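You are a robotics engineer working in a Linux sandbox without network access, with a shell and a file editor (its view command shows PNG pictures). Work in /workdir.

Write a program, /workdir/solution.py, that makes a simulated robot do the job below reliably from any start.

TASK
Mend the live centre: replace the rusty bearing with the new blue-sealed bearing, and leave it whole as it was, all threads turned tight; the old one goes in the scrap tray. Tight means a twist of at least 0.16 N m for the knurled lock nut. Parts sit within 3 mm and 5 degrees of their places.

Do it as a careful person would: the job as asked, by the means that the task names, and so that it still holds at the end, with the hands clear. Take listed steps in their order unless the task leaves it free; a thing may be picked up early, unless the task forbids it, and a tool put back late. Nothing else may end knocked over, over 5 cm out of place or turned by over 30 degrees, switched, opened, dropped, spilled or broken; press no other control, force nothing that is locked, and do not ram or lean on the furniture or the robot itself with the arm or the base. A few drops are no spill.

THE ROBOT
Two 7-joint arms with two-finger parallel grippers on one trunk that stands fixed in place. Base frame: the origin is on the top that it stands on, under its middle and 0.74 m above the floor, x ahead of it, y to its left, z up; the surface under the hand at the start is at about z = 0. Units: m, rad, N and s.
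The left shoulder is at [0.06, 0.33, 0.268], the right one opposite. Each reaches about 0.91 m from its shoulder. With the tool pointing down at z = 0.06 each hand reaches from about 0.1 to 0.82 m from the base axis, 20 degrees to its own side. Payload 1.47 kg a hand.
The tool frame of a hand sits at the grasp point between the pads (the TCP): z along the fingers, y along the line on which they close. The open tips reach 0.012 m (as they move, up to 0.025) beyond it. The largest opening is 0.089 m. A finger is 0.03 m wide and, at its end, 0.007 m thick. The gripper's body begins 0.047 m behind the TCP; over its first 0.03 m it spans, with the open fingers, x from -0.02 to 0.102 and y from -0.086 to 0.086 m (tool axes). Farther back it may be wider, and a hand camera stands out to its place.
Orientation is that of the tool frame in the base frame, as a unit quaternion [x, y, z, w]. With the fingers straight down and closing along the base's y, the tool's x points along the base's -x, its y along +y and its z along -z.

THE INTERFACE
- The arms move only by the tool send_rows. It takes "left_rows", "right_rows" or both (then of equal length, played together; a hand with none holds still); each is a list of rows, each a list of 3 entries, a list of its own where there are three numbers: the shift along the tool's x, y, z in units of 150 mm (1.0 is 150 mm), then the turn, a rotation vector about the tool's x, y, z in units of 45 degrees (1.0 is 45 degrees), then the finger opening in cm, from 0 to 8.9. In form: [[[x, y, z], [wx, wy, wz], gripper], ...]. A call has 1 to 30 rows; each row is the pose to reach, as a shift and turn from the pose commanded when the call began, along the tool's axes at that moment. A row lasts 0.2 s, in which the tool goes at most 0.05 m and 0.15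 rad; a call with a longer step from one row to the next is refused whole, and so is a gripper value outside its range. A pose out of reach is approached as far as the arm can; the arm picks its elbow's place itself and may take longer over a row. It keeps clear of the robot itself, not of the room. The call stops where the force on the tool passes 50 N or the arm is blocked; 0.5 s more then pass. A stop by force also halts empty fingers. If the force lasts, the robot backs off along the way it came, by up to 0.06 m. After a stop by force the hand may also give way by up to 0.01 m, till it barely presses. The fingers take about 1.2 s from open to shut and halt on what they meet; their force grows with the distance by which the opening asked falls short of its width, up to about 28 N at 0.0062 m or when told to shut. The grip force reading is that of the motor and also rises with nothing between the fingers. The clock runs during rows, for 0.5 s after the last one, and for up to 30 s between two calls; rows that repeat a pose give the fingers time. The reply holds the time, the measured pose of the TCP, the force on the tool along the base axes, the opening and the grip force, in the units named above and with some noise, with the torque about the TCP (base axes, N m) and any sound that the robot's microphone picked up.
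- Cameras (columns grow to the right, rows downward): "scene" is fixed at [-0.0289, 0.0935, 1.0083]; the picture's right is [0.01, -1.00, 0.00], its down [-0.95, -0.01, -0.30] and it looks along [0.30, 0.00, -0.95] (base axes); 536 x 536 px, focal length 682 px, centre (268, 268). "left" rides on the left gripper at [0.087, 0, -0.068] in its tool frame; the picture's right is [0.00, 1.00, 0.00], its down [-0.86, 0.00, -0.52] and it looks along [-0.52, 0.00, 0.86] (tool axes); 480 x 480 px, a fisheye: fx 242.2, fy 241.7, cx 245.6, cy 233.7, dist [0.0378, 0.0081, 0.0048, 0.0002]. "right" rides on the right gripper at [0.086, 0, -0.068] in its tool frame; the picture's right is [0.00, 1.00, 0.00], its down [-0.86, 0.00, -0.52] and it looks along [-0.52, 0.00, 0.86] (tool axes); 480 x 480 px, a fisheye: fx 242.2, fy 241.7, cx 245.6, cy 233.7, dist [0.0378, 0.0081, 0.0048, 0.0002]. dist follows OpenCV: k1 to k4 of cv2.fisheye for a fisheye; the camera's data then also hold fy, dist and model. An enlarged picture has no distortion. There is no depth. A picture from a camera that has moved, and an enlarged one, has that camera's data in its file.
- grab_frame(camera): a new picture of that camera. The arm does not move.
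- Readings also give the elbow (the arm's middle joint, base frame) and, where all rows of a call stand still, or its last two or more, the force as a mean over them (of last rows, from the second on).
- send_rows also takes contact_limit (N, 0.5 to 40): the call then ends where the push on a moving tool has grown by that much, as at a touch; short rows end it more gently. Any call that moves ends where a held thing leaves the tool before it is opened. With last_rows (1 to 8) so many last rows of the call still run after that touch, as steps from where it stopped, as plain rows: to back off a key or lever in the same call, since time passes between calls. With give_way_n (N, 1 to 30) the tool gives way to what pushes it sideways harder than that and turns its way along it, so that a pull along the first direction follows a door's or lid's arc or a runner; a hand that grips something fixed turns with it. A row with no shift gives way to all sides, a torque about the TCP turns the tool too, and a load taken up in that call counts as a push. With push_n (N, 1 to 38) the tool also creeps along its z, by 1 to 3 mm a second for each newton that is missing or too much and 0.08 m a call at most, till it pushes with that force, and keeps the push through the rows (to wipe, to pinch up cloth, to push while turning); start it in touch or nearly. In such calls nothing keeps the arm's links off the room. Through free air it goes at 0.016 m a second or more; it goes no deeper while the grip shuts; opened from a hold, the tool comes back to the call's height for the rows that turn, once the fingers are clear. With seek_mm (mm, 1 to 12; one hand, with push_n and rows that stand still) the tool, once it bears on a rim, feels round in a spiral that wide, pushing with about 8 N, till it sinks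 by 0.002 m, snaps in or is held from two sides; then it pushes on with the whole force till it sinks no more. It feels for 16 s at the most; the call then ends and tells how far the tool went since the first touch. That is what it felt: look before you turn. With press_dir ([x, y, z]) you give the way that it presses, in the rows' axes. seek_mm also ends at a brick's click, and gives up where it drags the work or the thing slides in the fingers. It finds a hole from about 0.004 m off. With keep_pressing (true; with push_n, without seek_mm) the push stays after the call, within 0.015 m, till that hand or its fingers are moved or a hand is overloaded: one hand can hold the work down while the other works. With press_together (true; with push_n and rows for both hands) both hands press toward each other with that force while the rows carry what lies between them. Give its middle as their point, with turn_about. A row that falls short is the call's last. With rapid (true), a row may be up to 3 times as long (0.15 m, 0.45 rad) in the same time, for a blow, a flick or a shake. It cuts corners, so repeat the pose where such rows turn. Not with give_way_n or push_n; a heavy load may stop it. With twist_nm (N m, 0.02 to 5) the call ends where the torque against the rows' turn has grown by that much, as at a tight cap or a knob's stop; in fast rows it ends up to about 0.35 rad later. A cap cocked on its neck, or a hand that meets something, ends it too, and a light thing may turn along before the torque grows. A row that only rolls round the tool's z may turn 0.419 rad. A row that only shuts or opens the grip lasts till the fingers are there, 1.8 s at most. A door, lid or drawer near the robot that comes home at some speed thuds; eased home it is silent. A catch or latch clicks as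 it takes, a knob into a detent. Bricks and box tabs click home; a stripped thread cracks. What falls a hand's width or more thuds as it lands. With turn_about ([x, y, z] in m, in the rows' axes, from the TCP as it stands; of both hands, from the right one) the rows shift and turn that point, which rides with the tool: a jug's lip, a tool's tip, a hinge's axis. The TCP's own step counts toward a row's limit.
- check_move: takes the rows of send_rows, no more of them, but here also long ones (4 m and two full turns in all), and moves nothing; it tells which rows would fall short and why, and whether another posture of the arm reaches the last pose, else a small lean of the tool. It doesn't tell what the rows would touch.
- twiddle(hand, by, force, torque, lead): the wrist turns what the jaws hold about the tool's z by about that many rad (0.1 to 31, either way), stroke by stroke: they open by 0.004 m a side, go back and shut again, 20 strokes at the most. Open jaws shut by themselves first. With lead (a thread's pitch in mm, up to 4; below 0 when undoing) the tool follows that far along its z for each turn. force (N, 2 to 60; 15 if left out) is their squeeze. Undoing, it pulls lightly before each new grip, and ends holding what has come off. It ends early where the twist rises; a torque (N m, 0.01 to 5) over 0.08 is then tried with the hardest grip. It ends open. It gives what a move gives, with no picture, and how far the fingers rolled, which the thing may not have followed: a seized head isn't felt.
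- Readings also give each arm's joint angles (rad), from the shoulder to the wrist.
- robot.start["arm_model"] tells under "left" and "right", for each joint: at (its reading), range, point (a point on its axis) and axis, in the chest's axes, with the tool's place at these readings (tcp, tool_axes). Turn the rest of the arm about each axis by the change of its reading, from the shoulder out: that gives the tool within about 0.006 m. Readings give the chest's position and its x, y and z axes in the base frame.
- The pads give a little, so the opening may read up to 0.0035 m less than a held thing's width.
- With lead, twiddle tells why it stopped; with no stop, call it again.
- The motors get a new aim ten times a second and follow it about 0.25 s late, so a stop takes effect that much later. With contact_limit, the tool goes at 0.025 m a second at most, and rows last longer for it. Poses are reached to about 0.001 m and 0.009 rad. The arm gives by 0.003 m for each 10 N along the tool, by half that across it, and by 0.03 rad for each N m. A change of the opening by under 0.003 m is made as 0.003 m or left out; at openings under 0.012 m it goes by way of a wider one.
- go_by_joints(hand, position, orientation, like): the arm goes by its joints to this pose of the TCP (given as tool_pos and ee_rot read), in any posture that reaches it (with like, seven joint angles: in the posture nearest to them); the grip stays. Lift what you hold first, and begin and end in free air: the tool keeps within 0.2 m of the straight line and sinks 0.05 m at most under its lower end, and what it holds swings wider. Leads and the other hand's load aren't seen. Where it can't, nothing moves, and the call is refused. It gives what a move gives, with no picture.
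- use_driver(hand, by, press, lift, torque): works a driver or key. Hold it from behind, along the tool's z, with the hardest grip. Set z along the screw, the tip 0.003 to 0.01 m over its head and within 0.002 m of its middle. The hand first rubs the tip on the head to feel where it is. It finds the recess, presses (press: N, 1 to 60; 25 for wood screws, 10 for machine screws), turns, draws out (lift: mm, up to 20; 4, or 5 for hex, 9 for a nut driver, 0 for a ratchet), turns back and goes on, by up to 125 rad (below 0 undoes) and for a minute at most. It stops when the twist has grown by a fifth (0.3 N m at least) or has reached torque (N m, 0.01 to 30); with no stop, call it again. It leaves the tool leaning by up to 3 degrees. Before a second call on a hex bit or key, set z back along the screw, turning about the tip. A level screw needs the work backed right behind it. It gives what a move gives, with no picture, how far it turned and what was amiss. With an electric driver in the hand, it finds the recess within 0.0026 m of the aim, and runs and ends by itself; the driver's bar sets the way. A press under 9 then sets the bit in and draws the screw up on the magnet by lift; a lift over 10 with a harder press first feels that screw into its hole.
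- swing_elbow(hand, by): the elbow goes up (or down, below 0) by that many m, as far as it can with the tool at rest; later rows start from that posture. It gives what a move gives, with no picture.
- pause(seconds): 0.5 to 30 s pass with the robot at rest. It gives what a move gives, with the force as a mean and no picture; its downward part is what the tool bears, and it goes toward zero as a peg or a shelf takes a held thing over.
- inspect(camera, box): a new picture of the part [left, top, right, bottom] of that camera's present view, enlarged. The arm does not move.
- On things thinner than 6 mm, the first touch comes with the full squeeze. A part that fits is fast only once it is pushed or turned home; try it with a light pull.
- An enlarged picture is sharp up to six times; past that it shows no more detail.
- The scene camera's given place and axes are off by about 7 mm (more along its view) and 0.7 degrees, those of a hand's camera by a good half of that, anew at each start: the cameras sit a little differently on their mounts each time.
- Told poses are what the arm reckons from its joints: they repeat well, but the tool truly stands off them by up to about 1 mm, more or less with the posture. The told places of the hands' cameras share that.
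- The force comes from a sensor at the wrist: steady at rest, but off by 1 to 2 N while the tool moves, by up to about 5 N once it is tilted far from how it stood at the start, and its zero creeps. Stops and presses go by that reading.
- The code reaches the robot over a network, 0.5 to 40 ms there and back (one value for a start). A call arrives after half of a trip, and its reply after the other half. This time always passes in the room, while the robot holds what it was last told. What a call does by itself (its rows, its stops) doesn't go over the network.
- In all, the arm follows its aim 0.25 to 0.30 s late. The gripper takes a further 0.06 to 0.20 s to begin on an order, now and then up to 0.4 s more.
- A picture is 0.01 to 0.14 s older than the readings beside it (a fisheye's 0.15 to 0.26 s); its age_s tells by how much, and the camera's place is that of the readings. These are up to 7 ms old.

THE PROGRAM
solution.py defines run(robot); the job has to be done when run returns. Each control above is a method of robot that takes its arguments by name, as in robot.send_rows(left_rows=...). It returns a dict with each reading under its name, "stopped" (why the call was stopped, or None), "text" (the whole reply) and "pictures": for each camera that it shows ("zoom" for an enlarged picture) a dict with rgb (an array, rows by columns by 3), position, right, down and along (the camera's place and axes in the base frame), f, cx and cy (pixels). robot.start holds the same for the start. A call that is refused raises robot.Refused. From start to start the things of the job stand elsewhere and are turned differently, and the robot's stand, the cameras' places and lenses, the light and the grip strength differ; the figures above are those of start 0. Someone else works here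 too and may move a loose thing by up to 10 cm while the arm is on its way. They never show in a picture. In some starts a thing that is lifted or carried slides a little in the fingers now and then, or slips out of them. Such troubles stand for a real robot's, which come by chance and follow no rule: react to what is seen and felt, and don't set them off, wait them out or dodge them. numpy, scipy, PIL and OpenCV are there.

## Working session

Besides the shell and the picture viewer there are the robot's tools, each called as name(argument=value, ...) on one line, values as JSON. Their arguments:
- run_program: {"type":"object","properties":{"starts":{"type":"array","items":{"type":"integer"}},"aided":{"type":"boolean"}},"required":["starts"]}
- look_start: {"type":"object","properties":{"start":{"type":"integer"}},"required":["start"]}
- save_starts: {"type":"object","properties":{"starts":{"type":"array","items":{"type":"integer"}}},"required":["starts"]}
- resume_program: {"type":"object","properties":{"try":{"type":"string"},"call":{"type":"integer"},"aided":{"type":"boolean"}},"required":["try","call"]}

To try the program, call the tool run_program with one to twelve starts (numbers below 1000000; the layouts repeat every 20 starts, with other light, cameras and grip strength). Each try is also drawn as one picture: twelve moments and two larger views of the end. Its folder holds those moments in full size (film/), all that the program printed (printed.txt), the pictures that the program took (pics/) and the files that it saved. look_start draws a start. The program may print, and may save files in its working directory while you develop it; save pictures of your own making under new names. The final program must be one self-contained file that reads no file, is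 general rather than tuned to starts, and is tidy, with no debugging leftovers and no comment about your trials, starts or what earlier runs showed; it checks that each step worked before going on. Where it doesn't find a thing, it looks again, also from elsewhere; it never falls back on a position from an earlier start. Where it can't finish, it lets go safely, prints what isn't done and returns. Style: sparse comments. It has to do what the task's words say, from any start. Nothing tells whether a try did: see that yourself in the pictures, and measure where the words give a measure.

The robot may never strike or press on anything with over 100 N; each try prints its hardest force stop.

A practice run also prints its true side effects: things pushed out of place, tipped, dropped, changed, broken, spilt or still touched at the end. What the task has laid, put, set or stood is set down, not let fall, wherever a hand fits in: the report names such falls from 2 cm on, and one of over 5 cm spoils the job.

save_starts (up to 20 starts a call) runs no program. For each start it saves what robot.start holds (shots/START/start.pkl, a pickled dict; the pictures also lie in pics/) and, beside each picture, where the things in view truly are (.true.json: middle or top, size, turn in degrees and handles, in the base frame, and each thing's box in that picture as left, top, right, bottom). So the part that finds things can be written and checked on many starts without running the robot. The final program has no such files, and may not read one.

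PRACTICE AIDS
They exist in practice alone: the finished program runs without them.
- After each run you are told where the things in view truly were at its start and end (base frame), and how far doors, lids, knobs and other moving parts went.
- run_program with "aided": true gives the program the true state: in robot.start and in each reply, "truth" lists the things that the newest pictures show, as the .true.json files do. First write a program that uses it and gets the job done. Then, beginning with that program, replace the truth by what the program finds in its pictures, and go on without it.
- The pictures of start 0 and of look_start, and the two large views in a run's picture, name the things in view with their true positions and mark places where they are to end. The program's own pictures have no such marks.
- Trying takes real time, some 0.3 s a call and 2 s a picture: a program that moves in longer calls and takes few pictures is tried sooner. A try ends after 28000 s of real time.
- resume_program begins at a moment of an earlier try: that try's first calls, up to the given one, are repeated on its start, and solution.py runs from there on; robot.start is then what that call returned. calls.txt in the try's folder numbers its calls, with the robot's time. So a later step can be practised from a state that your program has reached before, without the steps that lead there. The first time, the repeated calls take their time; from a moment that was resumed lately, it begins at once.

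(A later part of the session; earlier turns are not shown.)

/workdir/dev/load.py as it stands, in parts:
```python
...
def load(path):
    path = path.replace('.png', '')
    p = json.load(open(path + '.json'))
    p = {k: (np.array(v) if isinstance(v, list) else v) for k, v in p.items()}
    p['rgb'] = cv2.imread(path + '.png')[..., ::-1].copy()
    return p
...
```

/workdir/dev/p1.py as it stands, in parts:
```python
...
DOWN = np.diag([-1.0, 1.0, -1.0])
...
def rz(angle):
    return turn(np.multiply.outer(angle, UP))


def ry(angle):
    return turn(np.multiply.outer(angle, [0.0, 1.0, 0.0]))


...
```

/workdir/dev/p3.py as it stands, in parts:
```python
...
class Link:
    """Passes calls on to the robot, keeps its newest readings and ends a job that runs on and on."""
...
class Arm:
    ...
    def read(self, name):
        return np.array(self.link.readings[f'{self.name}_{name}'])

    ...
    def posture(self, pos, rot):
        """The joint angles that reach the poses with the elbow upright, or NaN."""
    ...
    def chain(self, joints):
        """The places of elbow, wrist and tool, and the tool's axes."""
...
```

```bash
cd /workdir; cat dev/p2.py; cat dev/p3.py
```

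```text
# ---------------------------------------------------------------- the things of the job

SPINDLE_TOP = 0.0885
PITCH = 0.00175


@dataclass(eq=False)
class Box:
    name: str
    half: np.ndarray
    height: float
    colour: str
    probes: list
    ground: str = 'bench'
    base: np.ndarray = None
    frame: np.ndarray = None

    def outskirts(self, bases, frames, eye):
        rim = ring(1, count=20)
        rim = rim / abs(rim).max(1, keepdims=True) * [*self.half + 0.016, 0]
        points = bases[:, None] + rim @ frames.transpose(0, 2, 1)
        return points + self.height * UP * (dot(points - bases[:, None], eye - points) < 0)[..., None]

    def edges(self, view, base, frame):
        side = np.repeat(frame @ rz(np.arange(4) * np.pi / 2), 16, 0)
        half = np.repeat([self.half, self.half[::-1]] * 2, 16, 0)
        outward, along = side[:, :, 0], side[:, :, 1]
        points = base + half[:, :1] * outward + half[:, 1:] * np.tile(np.linspace(-0.88, 0.88, 16), 4)[:, None] * along
        points += self.height * UP * (dot(view.eye - points, outward) < 0)[:, None]
        return [(view, points, outward, along, self.colour, np.ones(len(points), bool))]

    def solid(self):
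        return self.base + self.height / 2 * UP, self.frame, np.array([*self.half, self.height / 2]), 0.0


@dataclass(eq=False)
class Part:
    """A round part. Its circles are (radius, height, colour, colour inside or outside, near or far arc or all)."""
    name: str
    radius: float
    height: float
    seat: float
    hold: float
    circles: list
    probes: list
    ground: str = 'bench blue red'
    base: np.ndarray = None
    frame: np.ndarray = None

    def middle(self):
        return self.base + self.height / 2 * self.frame[:, 2]

    def outskirts(self, bases, frames, eye):
        middles = bases + self.height / 2 * frames[:, :, 2]
        sight = unit(middles - eye)
        side = unit(np.cross(sight, [1.0, 0.0, 0.0]))
        halo = ring(np.hypot(self.radius, self.height / 2) + 0.006, count=16)
        return middles[:, None] + halo[:, :1] * side[:, None] + halo[:, 1:2] * np.cross(sight, side)[:, None]

    def edges(self, view, base, frame):
        radial = ring(1, count=48) @ frame.T
        found = []
        for radius, height, colour, side, arc in self.circles:
            points = base + radius * radial + height * frame[:, 2]
            seen = arc * dot(radial, unit(view.eye - points)) > (0.08 if arc else -1)
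            found.append((view, points, side * radial, np.cross(frame[:, 2], radial), colour, seen))
        return found

    def solid(self):
        return self.middle(), self.frame, np.array([0, 0, self.height / 2]), self.radius


def bearing(name, radius, height, seat, colour, inner, outer):
    circles = [(outer, height - 0.0003, colour, 1, 0), (inner, height - 0.0003, colour, -1, 0)]
    probes = [(colour, ring((inner + outer) / 2, height)), ('not-' + colour, ring(inner - 0.003, height, 6)),
              ('not-' + colour, ring(radius, height))]
    return Part(name, radius, height, seat, 0.0275, circles, probes)


def sleeve(name, radius, height, seat, hold, colour, bore, more=()):
    circles = [(radius, height - 0.0005, colour, 1, -1), (radius, 0.0005, colour, 1, 1),
               (bore, height - 0.0005, colour, -1, 1), (bore, 0.0005, colour, -1, -1), *more]
    wall = max((radius + bore) / 2, radius - 0.003)
    return Part(name, radius, height, seat, hold, circles,
                [(colour, np.vstack([ring(wall, height - 0.001), ring(wall, 0.002)]))])


def make_things():
    slab = lattice([-0.053, -0.035, -0.012, 0.012, 0.035, 0.053], [-0.035, -0.018, 0.0, 0.018, 0.035], [0.014])
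    slab = slab.reshape(-1, 3)
    slab = slab[(np.hypot(slab[:, 0], slab[:, 1]) > 0.033) & (abs(slab[:, 0] * slab[:, 1]) < 0.0015)]
    plate = Box('plate', np.array([0.06, 0.0415]), 0.014, 'blue', [('blue', slab)])
    tub = lattice([-0.058, -0.03, 0, 0.03, 0.058], [-0.043, -0.022, 0, 0.022, 0.043], [0.027]).reshape(-1, 3)
    tray = Box('scrap tray', np.array([0.065, 0.05]), 0.028, 'red', [('red', tub)])
    cone = Part('cone head', 0.026, 0.089, 0.032, 0.05,
                [(0.026, 0.054, 'grey', 1, 1), (0.026, 0.036, 'dark', -1, 1), (0.026, 0.031, 'dark', 1, 1),
                 (0.006, 0.089, 'grey', 1, -1)],
                [('steel', ring(0.004, 0.089, 8)), ('line', ring(0.026, 0.0335, 10, 0.9)),
                 ('steel bench', np.vstack([ring(0.012, 0.078, 6), ring(0.021, 0.062, 6)]))])
    nut = sleeve('lock nut', 0.0148, 0.013, 0.077, 0.0275, 'black', 0.006,
                 [(0.0146, 0.013, 'grey', 1, 1), (0.0065, 0.013, 'grey', -1, -1)])
    red = bearing('red bearing', 0.0175, 0.011, 0.066, 'red', 0.01, 0.0153)
    spacer = sleeve('spacer', 0.015, 0.018, 0.048, 0.029, 'brass', 0.0103)
    rusty = sleeve('rusty bearing', 0.021, 0.012, 0.036, 0.0275, 'rust', 0.01)
    blue = bearing('blue bearing', 0.021, 0.012, 0.036, 'blue', 0.0125, 0.0183)
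    return plate, tray, cone, nut, red, spacer, rusty, blue


# ---------------------------------------------------------------- the arms

UPPER, FORE, WRIST = np.array([[0.0525, 0, 0.293], [-0.0775, 0, 0.3425], [-0.076, 0, 0.2468]])
TIP = 0.025
WIDEST = 0.089


class Trouble(Exception):
    """The job cannot go on."""


class Mishap(Exception):
    """A step went wrong and may be tried again."""


class Link:
    """Passes calls on to the robot, keeps its newest readings and ends a job that runs on and on."""

    def __init__(self, robot):
        self.robot, self.readings, self.calls_left = robot, dict(robot.start), 1500

    def __call__(self, control, **arguments):
        self.calls_left -= 1
        if self.calls_left == 0:
            raise Trouble('too many attempts')
        reply = getattr(self.robot, control)(**arguments)
        self.readings.update(reply)
        return reply


class Arm:
    def __init__(self, link, name):
        self.link, self.name = link, name
        self.sign = -1 if name == 'left' else 1
        self.shoulder = np.add(link.readings['chest position'], link.readings['arm_model'][name]['point'][0])
        self.pos, self.rot = self.pose()
        self.opening = min(float(self.read('grip_width')), WIDEST)
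        self.mount = np.zeros(6)

    def read(self, name):
        return np.array(self.link.readings[f'{self.name}_{name}'])

    def pose(self):
        return self.read('tool_pos'), Rotation.from_quat(self.read('ee_rot')).as_matrix()

    def posture(self, pos, rot):
        """The joint angles that reach the poses with the elbow upright, or NaN."""
        upper, fore = np.linalg.norm(UPPER), np.linalg.norm(FORE)
        crank, kink = np.arctan2(UPPER[0], UPPER[2]), np.arctan2(FORE[0], FORE[2])
        along = rot[..., 2]
        ahead = unit(np.cross(np.cross(UP, pos - self.shoulder), along))
        for _ in range(8):
            wrist = pos - WRIST[2] * along - WRIST[0] * ahead - self.shoulder
            cosine = (dot(wrist, wrist) - upper ** 2 - fore ** 2) / (2 * upper * fore)
            bend = np.arccos(np.clip(cosine, -1, 1))
            heading = np.arctan2(wrist[..., 1], wrist[..., 0])
            lean = np.arccos(unit(wrist)[..., 2]) - crank - np.arctan2(fore * np.sin(bend), upper + fore * cosine)
            forearm = rz(heading) @ ry(lean + bend + crank - kink)
            side = unit(np.cross(forearm[..., 2], along))
            ahead = np.cross(side, along)
        x, y, z = np.moveaxis((along[..., None, :] @ forearm)[..., 0, :], -1, 0)
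        roll = np.arctan2(-dot(side, rot[..., 0]), -dot(ahead, rot[..., 0]))
        joints = np.stack([self.sign * heading, lean, 0 * lean, bend + crank - kink, self.sign * np.arctan2(y, x),
                           np.arccos(np.clip(z, -1, 1)), self.sign * roll], -1)
        return np.where((cosine < 0.97)[..., None], joints, np.nan)

    def chain(self, joints):
        """The places of elbow, wrist and tool, and the tool's axes."""
        q = np.moveaxis(np.nan_to_num(joints), -1, 0)
        upper = rz(self.sign * q[0]) @ ry(q[1]) @ rz(self.sign * q[2])
        fore = upper @ ry(q[3])
        last = fore @ rz(self.sign * q[4]) @ ry(q[5])
        elbow = self.shoulder + upper @ UPPER
        wrist = elbow + fore @ FORE
        return elbow, wrist, wrist + last @ WRIST, last @ rz(self.sign * q[6] + np.pi)

    def spheres(self, joints, opening, load=()):
        """Middles and radii of balls that cover the hand's load, the fingertips, the rest of the hand and the arm."""
        elbow, wrist, pos, rot = self.chain(joints)
        half = opening / 2
        hand = [*load, *[(x, s * (half + 0.004), 0.017, 0.007) for x in (-0.009, 0.009) for s in (-1, 1)],
                *[(0, s * y, z, r) for s in (-1, 1) for y, z, r in
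                  ((half + 0.008, -0.008, 0.016), (half + 0.02, -0.045, 0.022), (0.035, -0.08, 0.034))],
                (0.055, 0, -0.09, 0.022), (0.1, 0, -0.083, 0.028), (-0.04, 0, -0.092, 0.024),
                (0, 0, -0.14, 0.042), (0, 0, -0.2, 0.045), (0, 0, -0.26, 0.045)]
        hand = np.array(hand)
        middles = pos[..., None, :] + hand[:, :3] @ np.swapaxes(rot, -1, -2)
        links = np.stack([wrist + share * (elbow - wrist) for share in (0, 0.33, 0.67, 1)], -2)
        return np.concatenate([middles, links], -2), np.concatenate([hand[:, 3], [0.06, 0.06, 0.07, 0.08]])

    def rows(self, poses):
        return [[(self.rot.T @ (pos - self.pos) / 0.15).tolist(),
                 (Rotation.from_matrix(self.rot.T @ rot).as_rotvec() / (np.pi / 4)).tolist(), float(100 * opening)]
                for pos, rot, opening in poses]

    def is_at(self, pos, rot):
        at, axes = self.pose()
        return np.linalg.norm(at - pos) < 0.005 and Rotation.from_matrix(rot.T @ axes).magnitude() < 0.04

    def follow(self, poses, **options):
        """Plays poses (place, axes, opening) and keeps track of the commanded one. Returns whether all were reached."""
        reply = self.link('send_rows', **{f'{self.name}_rows': self.rows(poses)}, **options)
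        pos, rot, self.opening = poses[-1]
        arrived = not reply['stopped'] and self.is_at(pos, rot)
        at, axes = self.pose()
        if arrived and 'push_n' not in options:
            self.pos, self.rot = pos, rot
        elif 'measured' in (reply['stopped'] or '') or np.linalg.norm((at - pos)[:2]) > 0.0015:
            self.pos, self.rot = at, axes
        else:
            self.pos = pos + UP * (at - pos)
            self.rot = rz(Rotation.from_matrix(axes @ rot.T).as_rotvec()[2]) @ rot
        return arrived

    def line(self, pos, rot=None, step=0.03, **options):
        rot = self.rot if rot is None else rot
        way = Rotation.from_matrix(rot @ self.rot.T).as_rotvec()
        count = int(max(np.linalg.norm(pos - self.pos) / step, np.linalg.norm(way) / 0.14)) + 1
        poses = [(self.pos + share * (pos - self.pos), turn(share * way) @ self.rot, self.opening)
                 for share in np.arange(1, count + 1) / count]
        return all(self.follow(poses[k:k + 30], **options) for k in range(0, count, 30))

    def still(self, count=2, opening=None, **options):
        return self.follow([(self.pos, self.rot, self.opening if opening is None else opening)] * count, **options)

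    def can_play(self, poses):
        reply = self.link('check_move', **{f'{self.name}_rows': self.rows(poses)})
        return 'every row is in reach' in reply['text']

    def swing(self, pos, rot):
        try:
            reply = self.link('go_by_joints', hand=self.name, position=pos.tolist(),
                              orientation=Rotation.from_matrix(rot).as_quat().tolist(),
                              like=self.posture(pos, rot).tolist())
        except self.link.robot.Refused:
            return False
        arrived = not reply['stopped'] and self.is_at(pos, rot)
        self.pos, self.rot = (pos, rot) if arrived else self.pose()
        return arrived

    def look(self):
        time.sleep(0.25)
        return View(self.link('grab_frame', camera=self.name)['pictures'][self.name], self.pose(), self.mount)

    def zoom(self, view, middle, radius):
        """An enlarged picture of a ball that lies in the present view."""
        half = np.clip(view.picture['f'] * radius / np.linalg.norm(middle - view.eye), 30, 170)
        size = view.picture['rgb'].shape[0]
        column, row = np.clip(view.project(middle), half, size - half - 1)
        box = [int(edge) for edge in (column - half, row - half, column + half, row + half)]
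        picture = self.link('inspect', camera=self.name, box=box)['pictures']['zoom']
        return View(picture, view.tool, self.mount, view.bench)


# ---------------------------------------------------------------- the room

def distance(points, solid):
    """Distance to a box or cylinder given as (middle, axes, half sizes, radius about its z)."""
    middle, frame, half, radius = solid
    out = abs((points - middle) @ frame) - half
    across = np.hypot(np.maximum(out[..., 0], 0), np.maximum(out[..., 1], 0)) - radius
    outside = np.hypot(np.maximum(across, 0), np.maximum(out[..., 2], 0))
    return outside + np.minimum(np.maximum(across, out[..., 2]), 0)


def rod(start, end, radius):
    start, end = np.array(start, float), np.array(end, float)
    frame = Rotation.align_vectors([unit(end - start)], [UP])[0].as_matrix()
    return (start + end) / 2, frame, np.array([0, 0, np.linalg.norm(end - start) / 2]), radius


class Room:
    """The space over the bench. A cell counts as free once the bench has been seen through it."""
    CELL, TALLEST = 0.01, 0.28

    def __init__(self, middle, arms):
        across = np.arange(-0.6, 0.6, self.CELL)
        self.cells = lattice(middle[0] + across, middle[1] + across, np.arange(0.005, self.TALLEST + 0.02, self.CELL))
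        self.free = self.cells[..., 2] > self.TALLEST
        self.field = None
        self.floor = lattice(middle[0] + 2 * across, middle[1] + 2 * across, [0.0])[:, :, 0]
        self.bench = np.zeros(self.floor.shape[:2], np.uint8)
        self.walls = []
        self.solids = [rod([0, 0, 0], [0, 0, 0.04], 0.05), rod([0, 0, 0.04], [-0.2, 0, 0.8], 0.022),
                       (np.array([-0.022, 0, 0.09]), np.eye(3), np.array([0.098, 0.025, 0.015]), 0.0)]
        for arm in arms:
            self.solids += [rod(arm.shoulder * [1, 1, 0], arm.shoulder, 0.05),
                            rod(arm.shoulder - 0.07 * UP, arm.shoulder + 0.05 * UP, 0.085)]

    def add_view(self, view):
        self.bench |= view.shows('bench', self.floor) > 0.5
        if view.picture.get('model') == 'fisheye':
            hidden = self.cells[~self.free]
            self.free[~self.free] = (view.shows('open', hidden) > 0.5) & ~view.behind_hand(hidden)
            self.field = None

    def account_for(self, solid):
        self.free |= distance(self.cells, solid) < 0.015
        self.field = None

    def raise_walls(self, plate, arms):
        """Where the bench is last seen on either side, a wall may stand."""
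        seen = self.floor[cv2.morphologyEx(self.bench, cv2.MORPH_OPEN, np.ones((3, 3), np.uint8)) > 0]
        self.walls = [(way, max((seen @ way).max(initial=-9) + 0.03, *[arm.shoulder @ way + 0.18 for arm in arms]))
                      for way in (plate.frame[:, 0], -plate.frame[:, 0])]

    def gap(self, points):
        if self.field is None:
            self.field = self.CELL * (distance_transform_edt(self.free) - distance_transform_edt(~self.free) - 0.5)
        index = (points - self.cells[0, 0, 0]) / self.CELL
        gap = map_coordinates(self.field, np.moveaxis(index, -1, 0), order=1, mode='nearest')
        gap = gap + np.maximum(points[..., 2] - self.cells[0, 0, -1, 2], 0)
        return np.min([gap, *[distance(points, solid) for solid in self.solids],
                       *[offset - points @ way - 0.07 for way, offset in self.walls]], 0)
```

```bash
cd /workdir; for f in dev/mk.py dev/load.py dev/t3.py dev/t4.py dev/t6.py dev/kin1.py dev/mont.py; do echo "#### $f"; cat $f; done
```

```text
#### dev/mk.py

def tool_of(p):
    A=np.array([p['right'],p['down'],p['along']]).T
    C=np.array([[0,1,0],[-0.8565,0,-0.5161],[-0.5161,0,0.8565]]).T
    u,s,vt=np.linalg.svd(A@C.T); R=u@vt
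    return p['position']-R@np.array([0.0867,0,-0.068]),R
def mkview(f,**k):
    p=load(f)
    return View(p) if 'scene' in f else View(p,tool_of(p),**k)
#### dev/load.py
import json, cv2, numpy as np
def load(path):
    path = path.replace('.png', '')
    p = json.load(open(path + '.json'))
    p = {k: (np.array(v) if isinstance(v, list) else v) for k, v in p.items()}
    p['rgb'] = cv2.imread(path + '.png')[..., ::-1].copy()
    return p
def truth(i):
    T = {}
    for c in ('scene', 'left', 'right'):
        for t in json.load(open(f'/workdir/shots/{i}/pics/000_{c}.true.json'))['things']: T[t['name']] = t
    return T
#### dev/t3.py
import sys; sys.path.insert(0,'dev')
from load import *; from mont import mont
from p1 import *
import time
np.set_printoptions(precision=2, suppress=True, linewidth=200)
def tool_of(p):
    A=np.array([p['right'],p['down'],p['along']]).T
    C=np.array([[0,1,0],[-0.8565,0,-0.5161],[-0.5161,0,0.8565]]).T
    u,s,vt=np.linalg.svd(A@C.T); return u@vt
def circles(view, base, frame, edges, n=48):
    out=[]
    for radius,z,colour,side,arc in edges:
        radial=ring(1,0,n)@frame.T
        points=base+radius*radial+z*frame[:,2]
        seen=arc*dot(radial,unit(view.eye-points))>(0.08 if arc else -1)
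        out.append((view,points,side*radial,np.cross(frame[:,2],radial),colour,seen))
    return out
def box(view, base, yaw, size, colour, n=16):
    out=[]
    t=np.linspace(-0.88,0.88,n)[:,None]
    for k in range(4):
        F=rz(yaw+k*np.pi/2); a,b=(size[0]/2,size[1]/2) if k%2==0 else (size[1]/2,size[0]/2)
        P=base+a*F[:,0]+b*t*F[:,1]
        near=dot(view.eye-P,F[:,0])>0
        out.append((view,P+size[2]*UP*~near[:,None],np.tile(F[:,0],(n,1)),np.tile(F[:,1],(n,1)),colour,np.ones(n,bool)))
    return out
def draw(model,x):
    ims={}
    for view,P,o,a,c,seen in model(x):
        if id(view) not in ims: ims[id(view)]=cv2.resize(view.picture['rgb'][...,::-1],None,fx=2,fy=2,interpolation=cv2.INTER_CUBIC)
        for u in view.project(P)[seen]: cv2.circle(ims[id(view)],(int(round((u[0]*2-0.5)*8)),int(round((u[1]*2-0.5)*8))),10,(0,0,255),-1,cv2.LINE_AA,3)
    return list(ims.values())
if __name__=='__main__':
  for run,c,names in [('runs/005_start12/pics/',[0.21,-0.09,0],['005','008','012','016']),('runs/005_start7/pics/',[0.21,0.51,0],['005','008','014'])]:
    views=[View(load(run+n+'_zoom'),tool_of(load(run+n+'_zoom'))) for n in names]
    def model(x):
        out=[]
        base=np.array([x[6],x[7],0])
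        for v in views:
            v.remount(x[:6])
            out+=box(v,base,x[8],x[9:12],'plate')
            out+=circles(v,base,np.eye(3),[(0.026,x[12],'grey',1,1),(0.026,x[13],'dark',-1,1),(0.026,x[14],'dark',1,1),(x[15],0.121,'grey',1,-1)])
        return out
    x0=np.array([0,0,0,0,0,0,c[0]+0.002,c[1]-0.002,1.57,0.11,0.08,0.014,0.081,0.067,0.063,0.005])
    t=time.time()
    x,share=fit(model,x0,np.array([0.004]*3+[0.008]*3+[0.02,0.02,0.2]+[0.01]*7),(0.012,0.008,0.005,0.003,0.0015,0.0015))
    print(run,'mount',x[:3]*1000,np.degrees(x[3:6]),'err',(x[6:8]-c[:2])*1000,np.degrees(x[8]),'dims',x[9:]*1000,share,time.time()-t)
    mont(draw(model,x),'pics/m%s.png'%('1' if '12' in run else '2'),2,800)
#### dev/t4.py
import sys,time; sys.path.insert(0,'dev')
from load import *; from mont import mont
exec(open('dev/p1.py').read()+open('dev/p2.py').read())
exec(open('dev/mk.py').read())
np.set_printoptions(precision=1, suppress=True, linewidth=200)
plate,tray,cone,nut,red,spacer,rusty,blue=make_things()
def search(view,thing,centre,reach):
    step=0.008 if isinstance(thing,Box) else 0.0025
    o=np.arange(-reach,reach,step)
    bases=lattice(centre[0]+o,centre[1]+o,[0.]).reshape(-1,3)
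    if isinstance(thing,Box):
        yaws=np.arange(18)*np.pi/18
        frames=np.tile(rz(yaws),(len(bases),1,1)); bases=np.repeat(bases,18,0)
    else:
        d=view.eye-bases; frames=rz(np.arctan2(d[:,1],d[:,0]))
    return scan(view,thing,bases,frames)
for i in range(20):
    T=truth(i); c=np.array(T['cone head']['centre']); 
    for th,n in ((plate,'cone head'),(tray,'scrap tray'),(blue,'blue-sealed bearing')):
        out=[]; t0=time.time()
        for cam in ('left','right','scene'):
            v=mkview(f'shots/{i}/pics/000_{cam}')
            s,b,F=search(v,th,[0.25,0] if th is plate else c,0.8 if th is plate else 0.5)
            if b is None: out.append('%-30s'%'-'); continue
            tr=np.array(T[n]['centre'][:2]) if n in T else np.array([.21,.21])
            out.append('%-30s'%('%.2f %s %d'%(s,(b[:2]-tr)*1000,np.degrees(np.arctan2(F[1,0],F[0,0])))))
        print(i,'%-12s'%th.name,*out,'%.1fs'%(time.time()-t0))
#### dev/t6.py
import sys,time,glob; sys.path.insert(0,'dev')
from load import *; from mont import mont
exec(open('dev/p1.py').read()+open('dev/p2.py').read())
exec(open('dev/mk.py').read())
np.set_printoptions(precision=3, suppress=True, linewidth=200)
plate,tray,cone,nut,red,spacer,rusty,blue=make_things()
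def search(view,thing,centre,reach):
    o=np.arange(-reach,reach,0.0025)
    bases=lattice(centre[0]+o,centre[1]+o,[0.]).reshape(-1,3)
    d=view.eye-bases; frames=rz(np.arctan2(d[:,1],d[:,0]))
    return scan(view,thing,bases,frames)
ims=[]
for f in ['runs/004_start3/pics/%s_left'%n for n in ('092','102','122','14736','14740','14759')]+['runs/005_start12/pics/%s_right'%n for n in ('029','034','004')]:
    v=mkview(f); im=cv2.resize(v.picture['rgb'][...,::-1],None,fx=1.1,fy=1.1)
    for th in (cone,nut,red,spacer,rusty,blue):
        s,b,F=search(v,th,v.eye,0.4)
        if b is not None:
            u=(v.project(b+UP*th.height)*1.1).astype(int); cv2.circle(im,tuple(u),3,(0,0,255),-1); cv2.putText(im,'%s %.2f'%(th.name[:4],s),tuple(u),0,0.5,(0,255,255),1)
    ims.append(im)
mont(ims,'pics/m1.png',3,528)
#### dev/kin1.py
import numpy as np, pickle
np.set_printoptions(precision=2, suppress=True, linewidth=160)
UPPER=np.array([0.0525,0,0.293]); FORE=np.array([-0.0775,0,0.3425]); WRIST=np.array([-0.076,0,0.2468])
def rz(t):
    t=np.asarray(t,float); c,s,o=np.cos(t),np.sin(t),np.zeros_like(t)
    return np.stack([c,-s,o,s,c,o,o,o,o+1],-1).reshape(t.shape+(3,3))
def ry(t):
    t=np.asarray(t,float); c,s,o=np.cos(t),np.sin(t),np.zeros_like(t)
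    return np.stack([c,o,s,o,o+1,o,-s,o,c],-1).reshape(t.shape+(3,3))
def unit(v): return v/np.linalg.norm(v,axis=-1,keepdims=True)
def wrap(a): return (a+np.pi)%(2*np.pi)-np.pi
def fk(q,S,sg):
    U=rz(sg*q[...,0])@ry(q[...,1])@rz(sg*q[...,2]); F=U@ry(q[...,3]); G=F@rz(sg*q[...,4])@ry(q[...,5])
    E=S+U@UPPER; W=E+F@FORE; p=W+G@WRIST
    return U,F,G,E,W,p,G@rz(sg*q[...,6]+np.pi)
def ik(p,R,S,sg,n=72):
    q7=np.linspace(-np.pi,np.pi,n,endpoint=False)
    G=R@rz(-np.pi-sg*q7); d=p-G@WRIST-S; D=np.linalg.norm(d,axis=1)
    a,b=np.linalg.norm(UPPER),np.linalg.norm(FORE)
    c=(D*D-a*a-b*b)/(2*a*b); ok=abs(c)<1
    q7,G,d,c=q7[ok],G[ok],unit(d[ok]),c[ok]
    q4=np.arccos(c)+np.arctan2(UPPER[0],UPPER[2])-np.arctan2(FORE[0],FORE[2])
    w=unit(UPPER+ry(q4)@FORE); f=ry(q4)[:,:,2]
    ey=np.array([0,1.,0]); v=np.cross(ey,w)
    fw,fv=(f*w).sum(1),(f*v).sum(1)
    a6=G[:,:,1]; ad=(a6*d).sum(1); e1=a6-ad[:,None]*d; n1=np.linalg.norm(e1,axis=1); e1/=n1[:,None]; e2=np.cross(d,e1)
    cp=-fw*ad/(fv*n1); out=[]
    for s in (1,-1):
        m=cp[:,None]*e1+s*np.sqrt(np.clip(1-cp*cp,0,1))[:,None]*e2
        U=np.stack([d,m,np.cross(d,m)],2)@np.stack([w,v,np.cross(w,v)],1)
        H=(U@ry(q4)).transpose(0,2,1)@G
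        q5=np.arctan2(-H[:,0,1],H[:,1,1]); q6=np.arctan2(-H[:,2,0],H[:,2,2])
        for t in (1,-1):
            q2=t*np.arccos(np.clip(U[:,2,2],-1,1)); q1=np.arctan2(t*U[:,1,2],t*U[:,0,2]); q3=np.arctan2(t*U[:,2,1],-t*U[:,2,0])
            out.append(np.stack([sg*q1,q2,sg*q3,q4,sg*q5,q6,q7],1)[abs(cp)<1])
    return np.concatenate(out)
def down(yaw): return rz(yaw)@np.diag([-1.,1,-1])
if __name__=='__main__':
    S=np.array([0.06,0.33,0.268]); sg=-1
    print(fk(np.array([1.991, 0.014, -1.002, 2.642, 0.035, 0.494, -2.185]),S,sg)[3:])
    for r,z in [(0.15,0.027),(0.19,0.027),(0.234,0.06),(0.3,0.027)]:
        p=S+[r,0,0]; p[2]=z
        Q=ik(p,down(0),S,sg,36)
        U,F,G,E,W,pp,R=fk(Q,S,sg)
        print('r',r,'err',abs(pp-p).max(),abs(R-down(0)).max())
        ok=(abs(Q[:,1])<2.0)&(Q[:,3]<3.159)&(Q[:,5]>-1.65)&(Q[:,5]<3.1)&(abs(Q[:,2])<np.pi/2+0.6)&(Q[:,6]<=0)&(E[:,2]>0.3)
        for q,e,w in zip(Q[ok],E[ok],W[ok]): print(q,e-[.06,.33,0],w-[.06,.33,0])
#### dev/mont.py
import sys, cv2, numpy as np
def mont(files, out, cols=3, size=480, label=True):
    ims=[]
    for f in files:
        im=cv2.imread(f) if isinstance(f,str) else f
        s=size/max(im.shape[:2])
        im=cv2.resize(im,None,fx=s,fy=s,interpolation=cv2.INTER_AREA if s<1 else cv2.INTER_CUBIC)
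        t=np.zeros((size,size,3),np.uint8); t[:im.shape[0],:im.shape[1]]=im[:size,:size]
        if label and isinstance(f,str): cv2.putText(t,'/'.join(f.split('/')[-3:]).replace('pics/','').replace('.png',''),(3,14),0,0.45,(0,255,255),1)
        ims.append(t)
    while len(ims)%cols: ims.append(np.zeros_like(ims[0]))
    cv2.imwrite(out,np.vstack([np.hstack(ims[k:k+cols]) for k in range(0,len(ims),cols)]))
if __name__=='__main__':
    mont(sys.argv[4:],sys.argv[1],int(sys.argv[2]),int(sys.argv[3]))
```

View /workdir/start0/pics/000_scene.png

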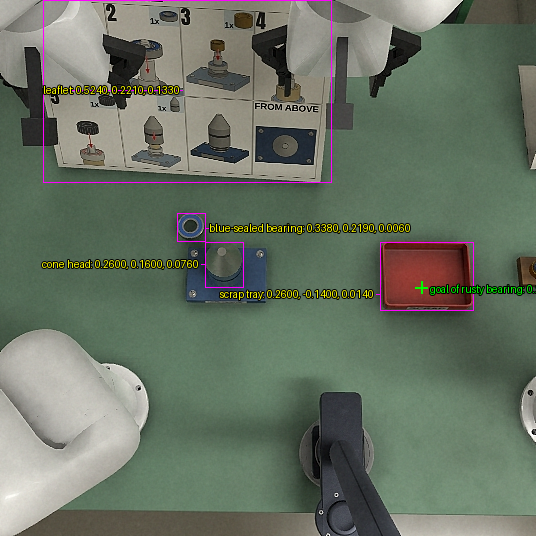

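```bash
cd /workdir; ls runs; cat shots/0/pics/000_scene.true.json | head -c 5000; echo; cat dev/scratch_005.py
```

```text
002_start3
003_start3
004_start3
005_start12
005_start7
006_start7
{"time_s": 0.0, "things": [{"name": "blue-sealed bearing", "centre": [0.338, 0.219, 0.006], "size": [0.042, 0.042, 0.012], "yaw": 20.0, "tilt": 0, "foot_top_z": [0.0, 0.012], "box": [177, 213, 205, 241]}, {"name": "cone head", "centre": [0.26, 0.16, 0.076], "size": [0.052, 0.052, 0.089], "yaw": -90.0, "tilt": 0, "foot_top_z": [0.032, 0.121], "box": [205, 242, 243, 287]}, {"name": "centre scrap", "top": [0.26, -0.14, 0.004], "size": [0.124, 0.094], "yaw": -90.0}, {"name": "leaflet", "centre": [0.524, 0.221, 0.133], "size": [0.42, 0.193, 0.265], "yaw": -93.0, "tilt": 0, "foot_top_z": [0.0, 0.265], "box": [43, 0, 331, 182]}, {"name": "scrap tray", "centre": [0.26, -0.14, 0.014], "size": [0.13, 0.1, 0.028], "yaw": -90.0, "tilt": 0, "foot_top_z": [0.0, 0.028], "box": [380, 242, 473, 310]}]}
import numpy as np, pickle
np.set_printoptions(precision=2, suppress=True, linewidth=160)
UPPER=np.array([0.0525,0,0.293]); FORE=np.array([-0.0775,0,0.3425]); WRIST=np.array([-0.076,0,0.2468])
def rz(t):
    t=np.asarray(t,float); c,s,o=np.cos(t),np.sin(t),np.zeros_like(t)
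    return np.stack([c,-s,o,s,c,o,o,o,o+1],-1).reshape(t.shape+(3,3))
def ry(t):
    t=np.asarray(t,float); c,s,o=np.cos(t),np.sin(t),np.zeros_like(t)
    return np.stack([c,o,s,o,o+1,o,-s,o,c],-1).reshape(t.shape+(3,3))
def unit(v): return v/np.linalg.norm(v,axis=-1,keepdims=True)
def wrap(a): return (a+np.pi)%(2*np.pi)-np.pi
def fk(q,S,sg):
    U=rz(sg*q[...,0])@ry(q[...,1])@rz(sg*q[...,2]); F=U@ry(q[...,3]); G=F@rz(sg*q[...,4])@ry(q[...,5])
    E=S+U@UPPER; W=E+F@FORE; p=W+G@WRIST
    return U,F,G,E,W,p,G@rz(sg*q[...,6]+np.pi)
def ik(p,R,S,sg,n=72):
    q7=np.linspace(-np.pi,np.pi,n,endpoint=False)
    G=R@rz(-np.pi-sg*q7); d=p-G@WRIST-S; D=np.linalg.norm(d,axis=1)
    a,b=np.linalg.norm(UPPER),np.linalg.norm(FORE)
    c=(D*D-a*a-b*b)/(2*a*b); ok=abs(c)<1
    q7,G,d,c=q7[ok],G[ok],unit(d[ok]),c[ok]
    q4=np.arccos(c)+np.arctan2(UPPER[0],UPPER[2])-np.arctan2(FORE[0],FORE[2])
    w=unit(UPPER+ry(q4)@FORE); f=ry(q4)[:,:,2]
    ey=np.array([0,1.,0]); v=np.cross(ey,w)
    fw,fv=(f*w).sum(1),(f*v).sum(1)
    a6=G[:,:,1]; ad=(a6*d).sum(1); e1=a6-ad[:,None]*d; n1=np.linalg.norm(e1,axis=1); e1/=n1[:,None]; e2=np.cross(d,e1)
    cp=-fw*ad/(fv*n1); out=[]
    for s in (1,-1):
        m=cp[:,None]*e1+s*np.sqrt(np.clip(1-cp*cp,0,1))[:,None]*e2
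        U=np.stack([d,m,np.cross(d,m)],2)@np.stack([w,v,np.cross(w,v)],1)
        H=(U@ry(q4)).transpose(0,2,1)@G
        q5=np.arctan2(-H[:,0,1],H[:,1,1]); q6=np.arctan2(-H[:,2,0],H[:,2,2])
        for t in (1,-1):
            q2=t*np.arccos(np.clip(U[:,2,2],-1,1)); q1=np.arctan2(t*U[:,1,2],t*U[:,0,2]); q3=np.arctan2(t*U[:,2,1],-t*U[:,2,0])
            out.append(np.stack([sg*q1,q2,sg*q3,q4,sg*q5,q6,q7],1)[abs(cp)<1])
    return np.concatenate(out)
def down(yaw): return rz(yaw)@np.diag([-1.,1,-1])

def project(pic, p):
    d = np.asarray(p, float) - pic['position']
    x, y, z = d @ pic['right'], d @ pic['down'], d @ pic['along']
    if pic.get('model') == 'fisheye':
        r = np.hypot(x, y); t = np.arctan2(r, z); k = pic['dist']
        td = t * (1 + k[0] * t**2 + k[1] * t**4 + k[2] * t**6 + k[3] * t**8)
        return np.array([pic['cx'] + pic['f'] * td * x / r, pic['cy'] + pic['fy'] * td * y / r]).T
    return np.array([pic['cx'] + pic['f'] * x / z, pic['cy'] + pic.get('fy', pic['f']) * y / z]).T

def txt(r):
    print('   |', ' | '.join(l for l in r['text'].split('\n') if not l.startswith(('left_', 'right_', 'chest', 'clock'))))

def tru(r, *names):
    for t in r.get('truth', []):
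        if any(n in t['name'] for n in names): print('     T', t['name'], t.get('centre'), t.get('yaw'), t.get('tilt'), t.get('foot_top_z'))
from scipy.spatial.transform import Rotation as Rot
import time
LO=np.array([-3.054,-2.02,-3.054,-0.05,-3.054,-1.658,-3.054]); HI=np.array([3.054,2.05,3.054,3.159,3.054,3.1,3.054])
class Budget:
    def __init__(s, robot, n, secs): s.robot, s.n, s.end, s.r = robot, n, time.time() + secs, dict(robot.start)
    def __call__(s, name, **kw):
        s.n -= 1
        if s.n < 0 or time.time() > s.end: raise SystemExit('budget')
        r = getattr(s.robot, name)(**kw)
        s.r.update(r)
        return r
class Arm:
    def __init__(s, call, name):
        s.call, s.name = call, name
        s.S = np.array([0.06, 0.33 if name == 'left' else -0.33, 0.268]); s.sg = -1 if name == 'left' else 1
        s.p, s.R = s.pos, s.rot; s.grip = 8.9
    def get(s, k): return np.array(s.call.r[s.name + '_' + k])
    pos = property(lambda s: s.get('tool_pos'))
    rot = property(lambda s: Rot.from_quat(s.get('ee_rot')).as_matrix())
    q = property(lambda s: s.get('joint angles'))
    def show(s, tag):
        r = s.call.r
        print(tag, 't=%.1f' % r['clock'], r[s.name + '_tool_pos'], 'err', (s.pos - s.p) * 1000, np.degrees(Rot.from_matrix(s.rot @ s.R.T).as_rotvec()), 'q', s.q, 'F', s.get('wrist_force'), 'T', s.get('ft_torque'), 'w', r[s.name + '_grip_width'], r[s.name + '_grasp_force'], r['stopped'])
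    def joints(s, p, R, flip=False):
        Q = ik(np.array(p), R, s.S, s.sg, 144)
        U, F, G, E, W, _, _ = fk(Q, s.S, s.sg)
        m = np.minimum(Q - LO, HI - Q)
        cost = 100 * (m.min(1) < 0.04) + 5 * (np.clip(0.3 - m, 0, None) ** 2).sum(1) * 3 + 3 * U[:, 2, 1] ** 2 + 5 * (E[:, 2] < 0.4) + 0.05 * abs(Q - s.q).sum(1) + 10 * ((Q[:, 5] < 0) != flip)
        q = Q[np.argmin(cost)]
        path = fk(np.linspace(s.q, q, 20), s.S, s.sg)[5]
        print('  like', q, 'cost %.2f' % cost.min(), 'low', path[:, 2].min().round(3), 'dev', np.linalg.norm(path - np.linspace(path[0], path[-1], 20), axis=1).max().round(3))
        t0 = time.time()
        try:
            r = s.call('go_by_joints', hand=s.name, position=[float(v) for v in p], orientation=Rot.from_matrix(R).as_quat().tolist(), like=q.tolist())
            s.p, s.R = np.array(p), R; txt(r)
        except s.call.robot.Refused as e: print('REFUSED', e)
        s.show('joints real %.1f' % (time.time() - t0))
    def rows(s, poses, **kw):
        rows = [[(s.R.T @ (p - s.p) / 0.15).tolist(), (Rot.from_matrix(s.R.T @ R).as_rotvec() / (np.pi / 4)).tolist(), g] for p, R, g in poses]
        r = s.call('send_rows', **{s.name + '_rows': rows}, **kw)
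        p, R, s.grip = poses[-1]
        if r['stopped'] or np.linalg.norm(s.pos - p) > 0.004: s.p, s.R = s.pos, s.rot; txt(r)
        else: s.p, s.R = np.array(p), R
        return r
    def move(s, p, step=0.04, **kw):
        n = min(30, int(np.linalg.norm(p - s.p) / step) + 1)
        return s.rows([(v, s.R, s.grip) for v in np.linspace(s.p, p, n + 1)[1:]], **kw)
    def jaws(s, g): return s.rows([(s.p, s.R, g)])
    def shot(s, p, half):
        pic = s.call('grab_frame', camera=s.name)['pictures'][s.name]
        u, v = project(pic, p); k = half / np.linalg.norm(p - pic['position']) * 242
        s.call('inspect', camera=s.name, box=[int(max(0, u - k)), int(max(0, v - k)), int(min(479, u + k)), int(min(479, v + k))])

def run(robot):
    call = Budget(robot, 110, 600)
    T = {t['name']: t for t in robot.start['truth']}
    c = np.array(T['cone head']['centre']); c[2] = 0
    up = np.array([0, 0, 1.])
    arms = sorted([Arm(call, 'left'), Arm(call, 'right')], key=lambda a: np.linalg.norm(a.S - c))
    a, b = arms
    b.joints([0.36, b.S[1], 0.5], down(0))
    flip = np.linalg.norm((a.S - c)[:2]) < 0.245
    y0 = 0.5 if not flip else -0.3
    a.joints(c + 0.34 * up, down(y0), flip)
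    a.shot(c, 0.09)
    for dy in (-1.2, 1.2, 0):
        a.joints(c + 0.17 * up, down(y0 + dy), flip)
        a.shot(c + 0.03 * up, 0.09)
    a.move(c + 0.083 * up, contact_limit=6); a.show('at cone')
    a.jaws(0); a.show('shut')
    a.move(c + 0.16 * up, step=0.01); a.show('lifted')
    a.shot(a.p + 0.01 * up * -1, 0.06)
    s = c + ([-0.04, 0.16, 0] if flip else [0.03, 0.16, 0])
    a.joints(s + 0.16 * up, down(y0), flip)
    a.move(s + 0.056 * up); a.move(s + 0.045 * up, step=0.001, contact_limit=3); a.show('set')
    a.jaws(8.9); a.move(s + 0.14 * up); a.shot(s + 0.05 * up, 0.06)
    a.joints(c + 0.14 * up, down(y0), flip)
    a.jaws(4.2)
    a.shot(c + 0.04 * up, 0.08)
    a.move(c + 0.104 * up); a.show('at nut')
    a.jaws(0); a.show('shut')
    r = a.rows([(a.p, down(y0 + 0.02 * k), 0) for k in range(1, 6)]); a.show('twist')
    r = a.rows([(a.p, down(y0 + 0.1 + 0.1 * k), 0) for k in range(1, 6)]); a.show('twist')
    for k in range(4):
        y = y0 + 0.6 if k == 0 else y0 + 1.25
        n = int(np.ceil((y - y0 + 1.25) / 0.418))
        a.rows([(a.p, a.R, 4.2)] + [(a.p, down(v), 4.2) for v in np.linspace(y, y0 - 1.25, n + 1)[1:]]); a.show(' back')
        p = c + (0.104 + 0.0007 * k) * up
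        a.rows([(p, a.R, 4.2), (p, a.R, 0)] + [(p, down(v), 0) for v in np.linspace(y0 - 1.25, y0 + 1.25, 7)[1:]] + [(p + 0.003 * up, down(y0 + 1.25), 0)] * 3); a.show(' turn')
        tru(call.r, 'nut')
    a.jaws(4.2)
    tru(call('grab_frame', camera=a.name), 'nut')
    for p in ([0.21, 0.21, 0.03], [0.21, -0.39, 0.03]):
        if np.linalg.norm((a.S - p)[:2]) < 0.3:
            a.move(c + 0.17 * up)
            if not flip: a.joints(c + 0.34 * up, down(y0), False); a.joints(np.array([p[0], p[1], 0.34]), down(1.57 * -a.sg), True)
            a.joints(np.array([p[0], p[1], 0.16]), down(1.57 * -a.sg), True)
            a.shot(np.array(p), 0.1)
            r = call('check_move', **{a.name + '_rows': [[[0, 0, 0.125 / 0.15], [0, 0, 0], 4]]}); print(r['text'], r.keys())
            a.move(np.array([p[0], p[1], 0.04])); a.show('tray')
```

```bash
cd /workdir; python3 dev/t4.py 2>&1 | grep -v "blue bearing"; cat > dev/t7.py <<'EOF'
import sys,pickle; sys.path.insert(0,'dev')
exec(open('dev/p1.py').read()+open('dev/p2.py').read()+open('dev/p3.py').read())
np.set_printoptions(precision=3, suppress=True, linewidth=200)
class R: pass
r=R(); r.start=pickle.load(open('shots/0/start.pkl','rb'))
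print(r.start.keys()); print(r.start['arm_model']['left'].keys(), r.start['arm_model']['left']['range'], r.start['arm_model']['right']['range'])
link=Link(r)
for n in ('left','right'):
    a=Arm(link,n)
    e,w,p,Rm=a.chain(a.read('joint angles')); print(n,a.shoulder,e-a.read('elbow'),p-a.pos,abs(Rm-a.rot).max())
    rng=np.random.default_rng(0)
    P=a.shoulder*[1,1,0]+rng.uniform([0.1,-0.5,0.02],[0.6,0.5,0.4],(2000,3))
    Rr=rz(rng.uniform(-3,3,2000))@DOWN@ry(rng.uniform(-0.5,0.5,2000))
    q=a.posture(P,Rr); ok=np.isfinite(q).all(1)
    e,w,p,Rm=a.chain(q)
    err=np.linalg.norm(p-P,axis=1)[ok]
    print(ok.mean(),np.percentile(err,[50,99,100]),abs(Rm-Rr)[ok].max())
    print(a.posture(a.pos,a.rot), a.read('joint angles'))
EOF
python3 dev/t7.py
```

```text
0 plate        0.73 [-2.  0.] 89              0.71 [-2.  0.] 89              0.90 [18.  0.] 89              1.3s
0 scrap tray   1.00 [0. 8.] 89                1.00 [4. 4.] 89                1.00 [16. -4.] 89              0.6s
1 plate        0.56 [-2.  4.] 89              0.61 [-2.  0.] 89              0.86 [-7.3 13.3] 89            1.2s
1 scrap tray   -                              0.75 [ -4. -12.] 89            1.00 [-8. 12.] 89              0.5s
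2 plate        0.72 [-8.  2.] 89              0.05 [ -13.3 -862. ] 0         0.18 [  76.8 -862. ] 19        1.1s
2 scrap tray   0.71 [-4.  8.] 89              0.35 [20.  4.] 100             0.95 [ 4. -8.] 89              0.6s
3 plate        0.69 [-2.  4.] 89              0.67 [6. 0.] 89                0.89 [14.  0.] 89              1.3s
3 scrap tray   1.00 [-4. 16.] 89              0.75 [4. 4.] 89                1.00 [ 8. -4.] 89              0.6s
4 plate        0.54 [-7.7 -5.7] 89            0.63 [-2.  -5.3] 89            0.81 [ 2. -8.] 89              1.2s
4 scrap tray   0.30 [-4.  89.6] 70            0.64 [4.  2.7] 89              1.00 [ 0. -4.] 89              0.5s
5 plate        0.71 [ 0. -2.] 89              0.73 [-2.7  0.7] 80            0.92 [ -4. -10.] 89            1.2s
5 scrap tray   1.00 [4. 0.] 89                1.00 [-8. -4.] 89              0.98 [  1.3 -10.7] 89          0.6s
6 plate        0.66 [0. 2.] 89                0.70 [0.  1.2] 89              0.90 [0. 2.] 89                1.1s
6 scrap tray   0.44 [13.6 50.4] 160           1.00 [0. 4.] 89                1.00 [0. 4.] 89                0.6s
7 plate        0.72 [8. 2.] 89                0.59 [  0. -22.] 40            0.18 [  48.  -847.1] 40        1.1s
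7 scrap tray   0.72 [14.  2.] 89              1.00 [-1.3 -2.7] 89            1.00 [-6.7 -5.3] 89            0.6s
8 plate        0.82 [ 4. -2.] 89              0.32 [  5. -81.] 89            0.90 [ 8. -2.] 89              1.2s
8 scrap tray   0.90 [0. 0.] 89                0.75 [ 4. -8.] 89              -                              0.5s
9 plate        0.80 [-4. 10.] 89              0.49 [ -1.6 -22. ] 89          0.88 [ 20. -14.] 89            1.1s
9 scrap tray   1.00 [ 1.3 10.7] 89            1.00 [ 1.3 -5.3] 89            0.13 [63.  2.] 170             0.6s
10 plate        0.69 [-4. -6.] 89              0.60 [-8.  2.] 89              0.79 [ 4. 10.] 89              1.1s
10 scrap tray   0.77 [ 4. -4.] 89              1.00 [-6.7  2.7] 89            0.23 [  8. 102.] 89            0.5s
11 plate        0.50 [10.  4.] 89              0.79 [ 3.3 -2.7] 89            0.68 [ -7.3 -48. ] 89          1.1s
11 scrap tray   -                              1.00 [ 4. -4.] 89              0.95 [ -4. -20.] 89            0.6s
12 plate        0.89 [0. 2.] 89                0.60 [ 10. -18.] 40            0.82 [-8. -6.] 89              1.2s
12 scrap tray   1.00 [ 4. 12.] 89              1.00 [ 6.7 -2.7] 89            0.18 [-32. 100.] 109           0.6s
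13 plate        0.77 [10.  0.] 89              0.60 [-2.  8.] 89              0.88 [-2. -8.] 89              1.2s
13 scrap tray   1.00 [12. 12.] 89              0.64 [4. 0.] 80                1.00 [ -1.3 -13.3] 89          0.6s
14 plate        0.27 [ 677. -583.] 40          0.58 [ 9. -7.] 140             0.64 [-4.  1.] 130             1.1s
14 scrap tray   1.00 [ 7.  18.7] 130           0.97 [3. 0.] 130               1.00 [-3.7  2.7] 130           0.6s
15 plate        0.71 [-8.  2.] 89              0.38 [ -1.3 -67.3] 89          0.61 [ -4. -10.] 89            1.2s
15 scrap tray   0.85 [-4.  8.] 89              0.95 [-2. -2.] 89              0.36 [-4. 32.] 89              0.6s
16 plate        0.53 [6. 4.] 89                0.74 [6. 0.] 89                0.87 [ 2. -8.] 89              1.2s
16 scrap tray   0.39 [22.7 61.3] 0             0.80 [ 4. -8.] 89              1.00 [  0. -12.] 89            0.6s
17 plate        0.72 [ 0. -6.] 89              0.41 [ 13.7 -35.7] 29          0.26 [ 21.3 -48.7] 140         1.2s
17 scrap tray   0.85 [ 4. -8.] 89              1.00 [ 4. -4.] 89              1.00 [-20.   0.] 100           0.6s
18 plate        0.61 [-6. -4.] 89              0.81 [-2.  0.] 89              0.90 [14.  8.] 89              1.2s
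18 scrap tray   0.12 [36. 56.] 9               1.00 [-8.  0.] 89              1.00 [17.3  5.3] 89            0.6s
19 plate        0.72 [0. 2.] 89                0.55 [ 8. -2.] 89              0.18 [   9.1 -846. ] 100       1.1s
19 scrap tray   0.79 [12. -4.] 89              1.00 [ 6.7 -2.7] 89            1.00 [-1.3 -5.3] 89            0.5s
dict_keys(['stopped', 'text', 'clock', 'left_tool_pos', 'left_ee_rot', 'left_wrist_force', 'left_ft_torque', 'left_grip_width', 'left_grasp_force', 'left_joint angles', 'left_elbow', 'right_tool_pos', 'right_ee_rot', 'right_wrist_force', 'right_ft_torque', 'right_grip_width', 'right_grasp_force', 'right_joint angles', 'right_elbow', 'chest position', 'chest axes', 'pictures', 'arm_model'])
dict_keys(['at', 'range', 'point', 'axis', 'slides', 'tcp', 'tool_axes']) [[-3.05433, 3.05433], [-2.02458, 2.05949], [-3.05433, 3.05433], [-0.05236, 3.15905], [-3.05433, 3.05433], [-1.65806, 3.10669], [-3.05433, 3.05433]] [[-3.05433, 3.05433], [-2.02458, 2.05949], [-3.05433, 3.05433], [-0.05236, 3.15905], [-3.05433, 3.05433], [-1.65806, 3.10669], [-3.05433, 3.05433]]
left [0.06  0.33  0.268] [ 0. -0. -0.] [-0. -0. -0.] 0.0016661521867029593
0.9315 [0.    0.116 0.148] 3.219646771412954e-15
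[ 0.101 -0.607 -0.     2.168 -0.     1.581 -3.04 ] [ 0.845 -0.717 -0.463  2.154 -0.298  1.648 -2.681]
right [ 0.06  -0.33   0.268] [-0.  0.  0.] [ 0.    -0.001  0.   ] 0.0006807326192432993
0.9315 [0.    0.116 0.148] 3.608224830031759e-15
[ 0.827  0.029  0.     1.694 -0.001  1.417 -2.319] [-0.028  0.045  0.876  1.693 -0.037  1.419 -2.292]
```

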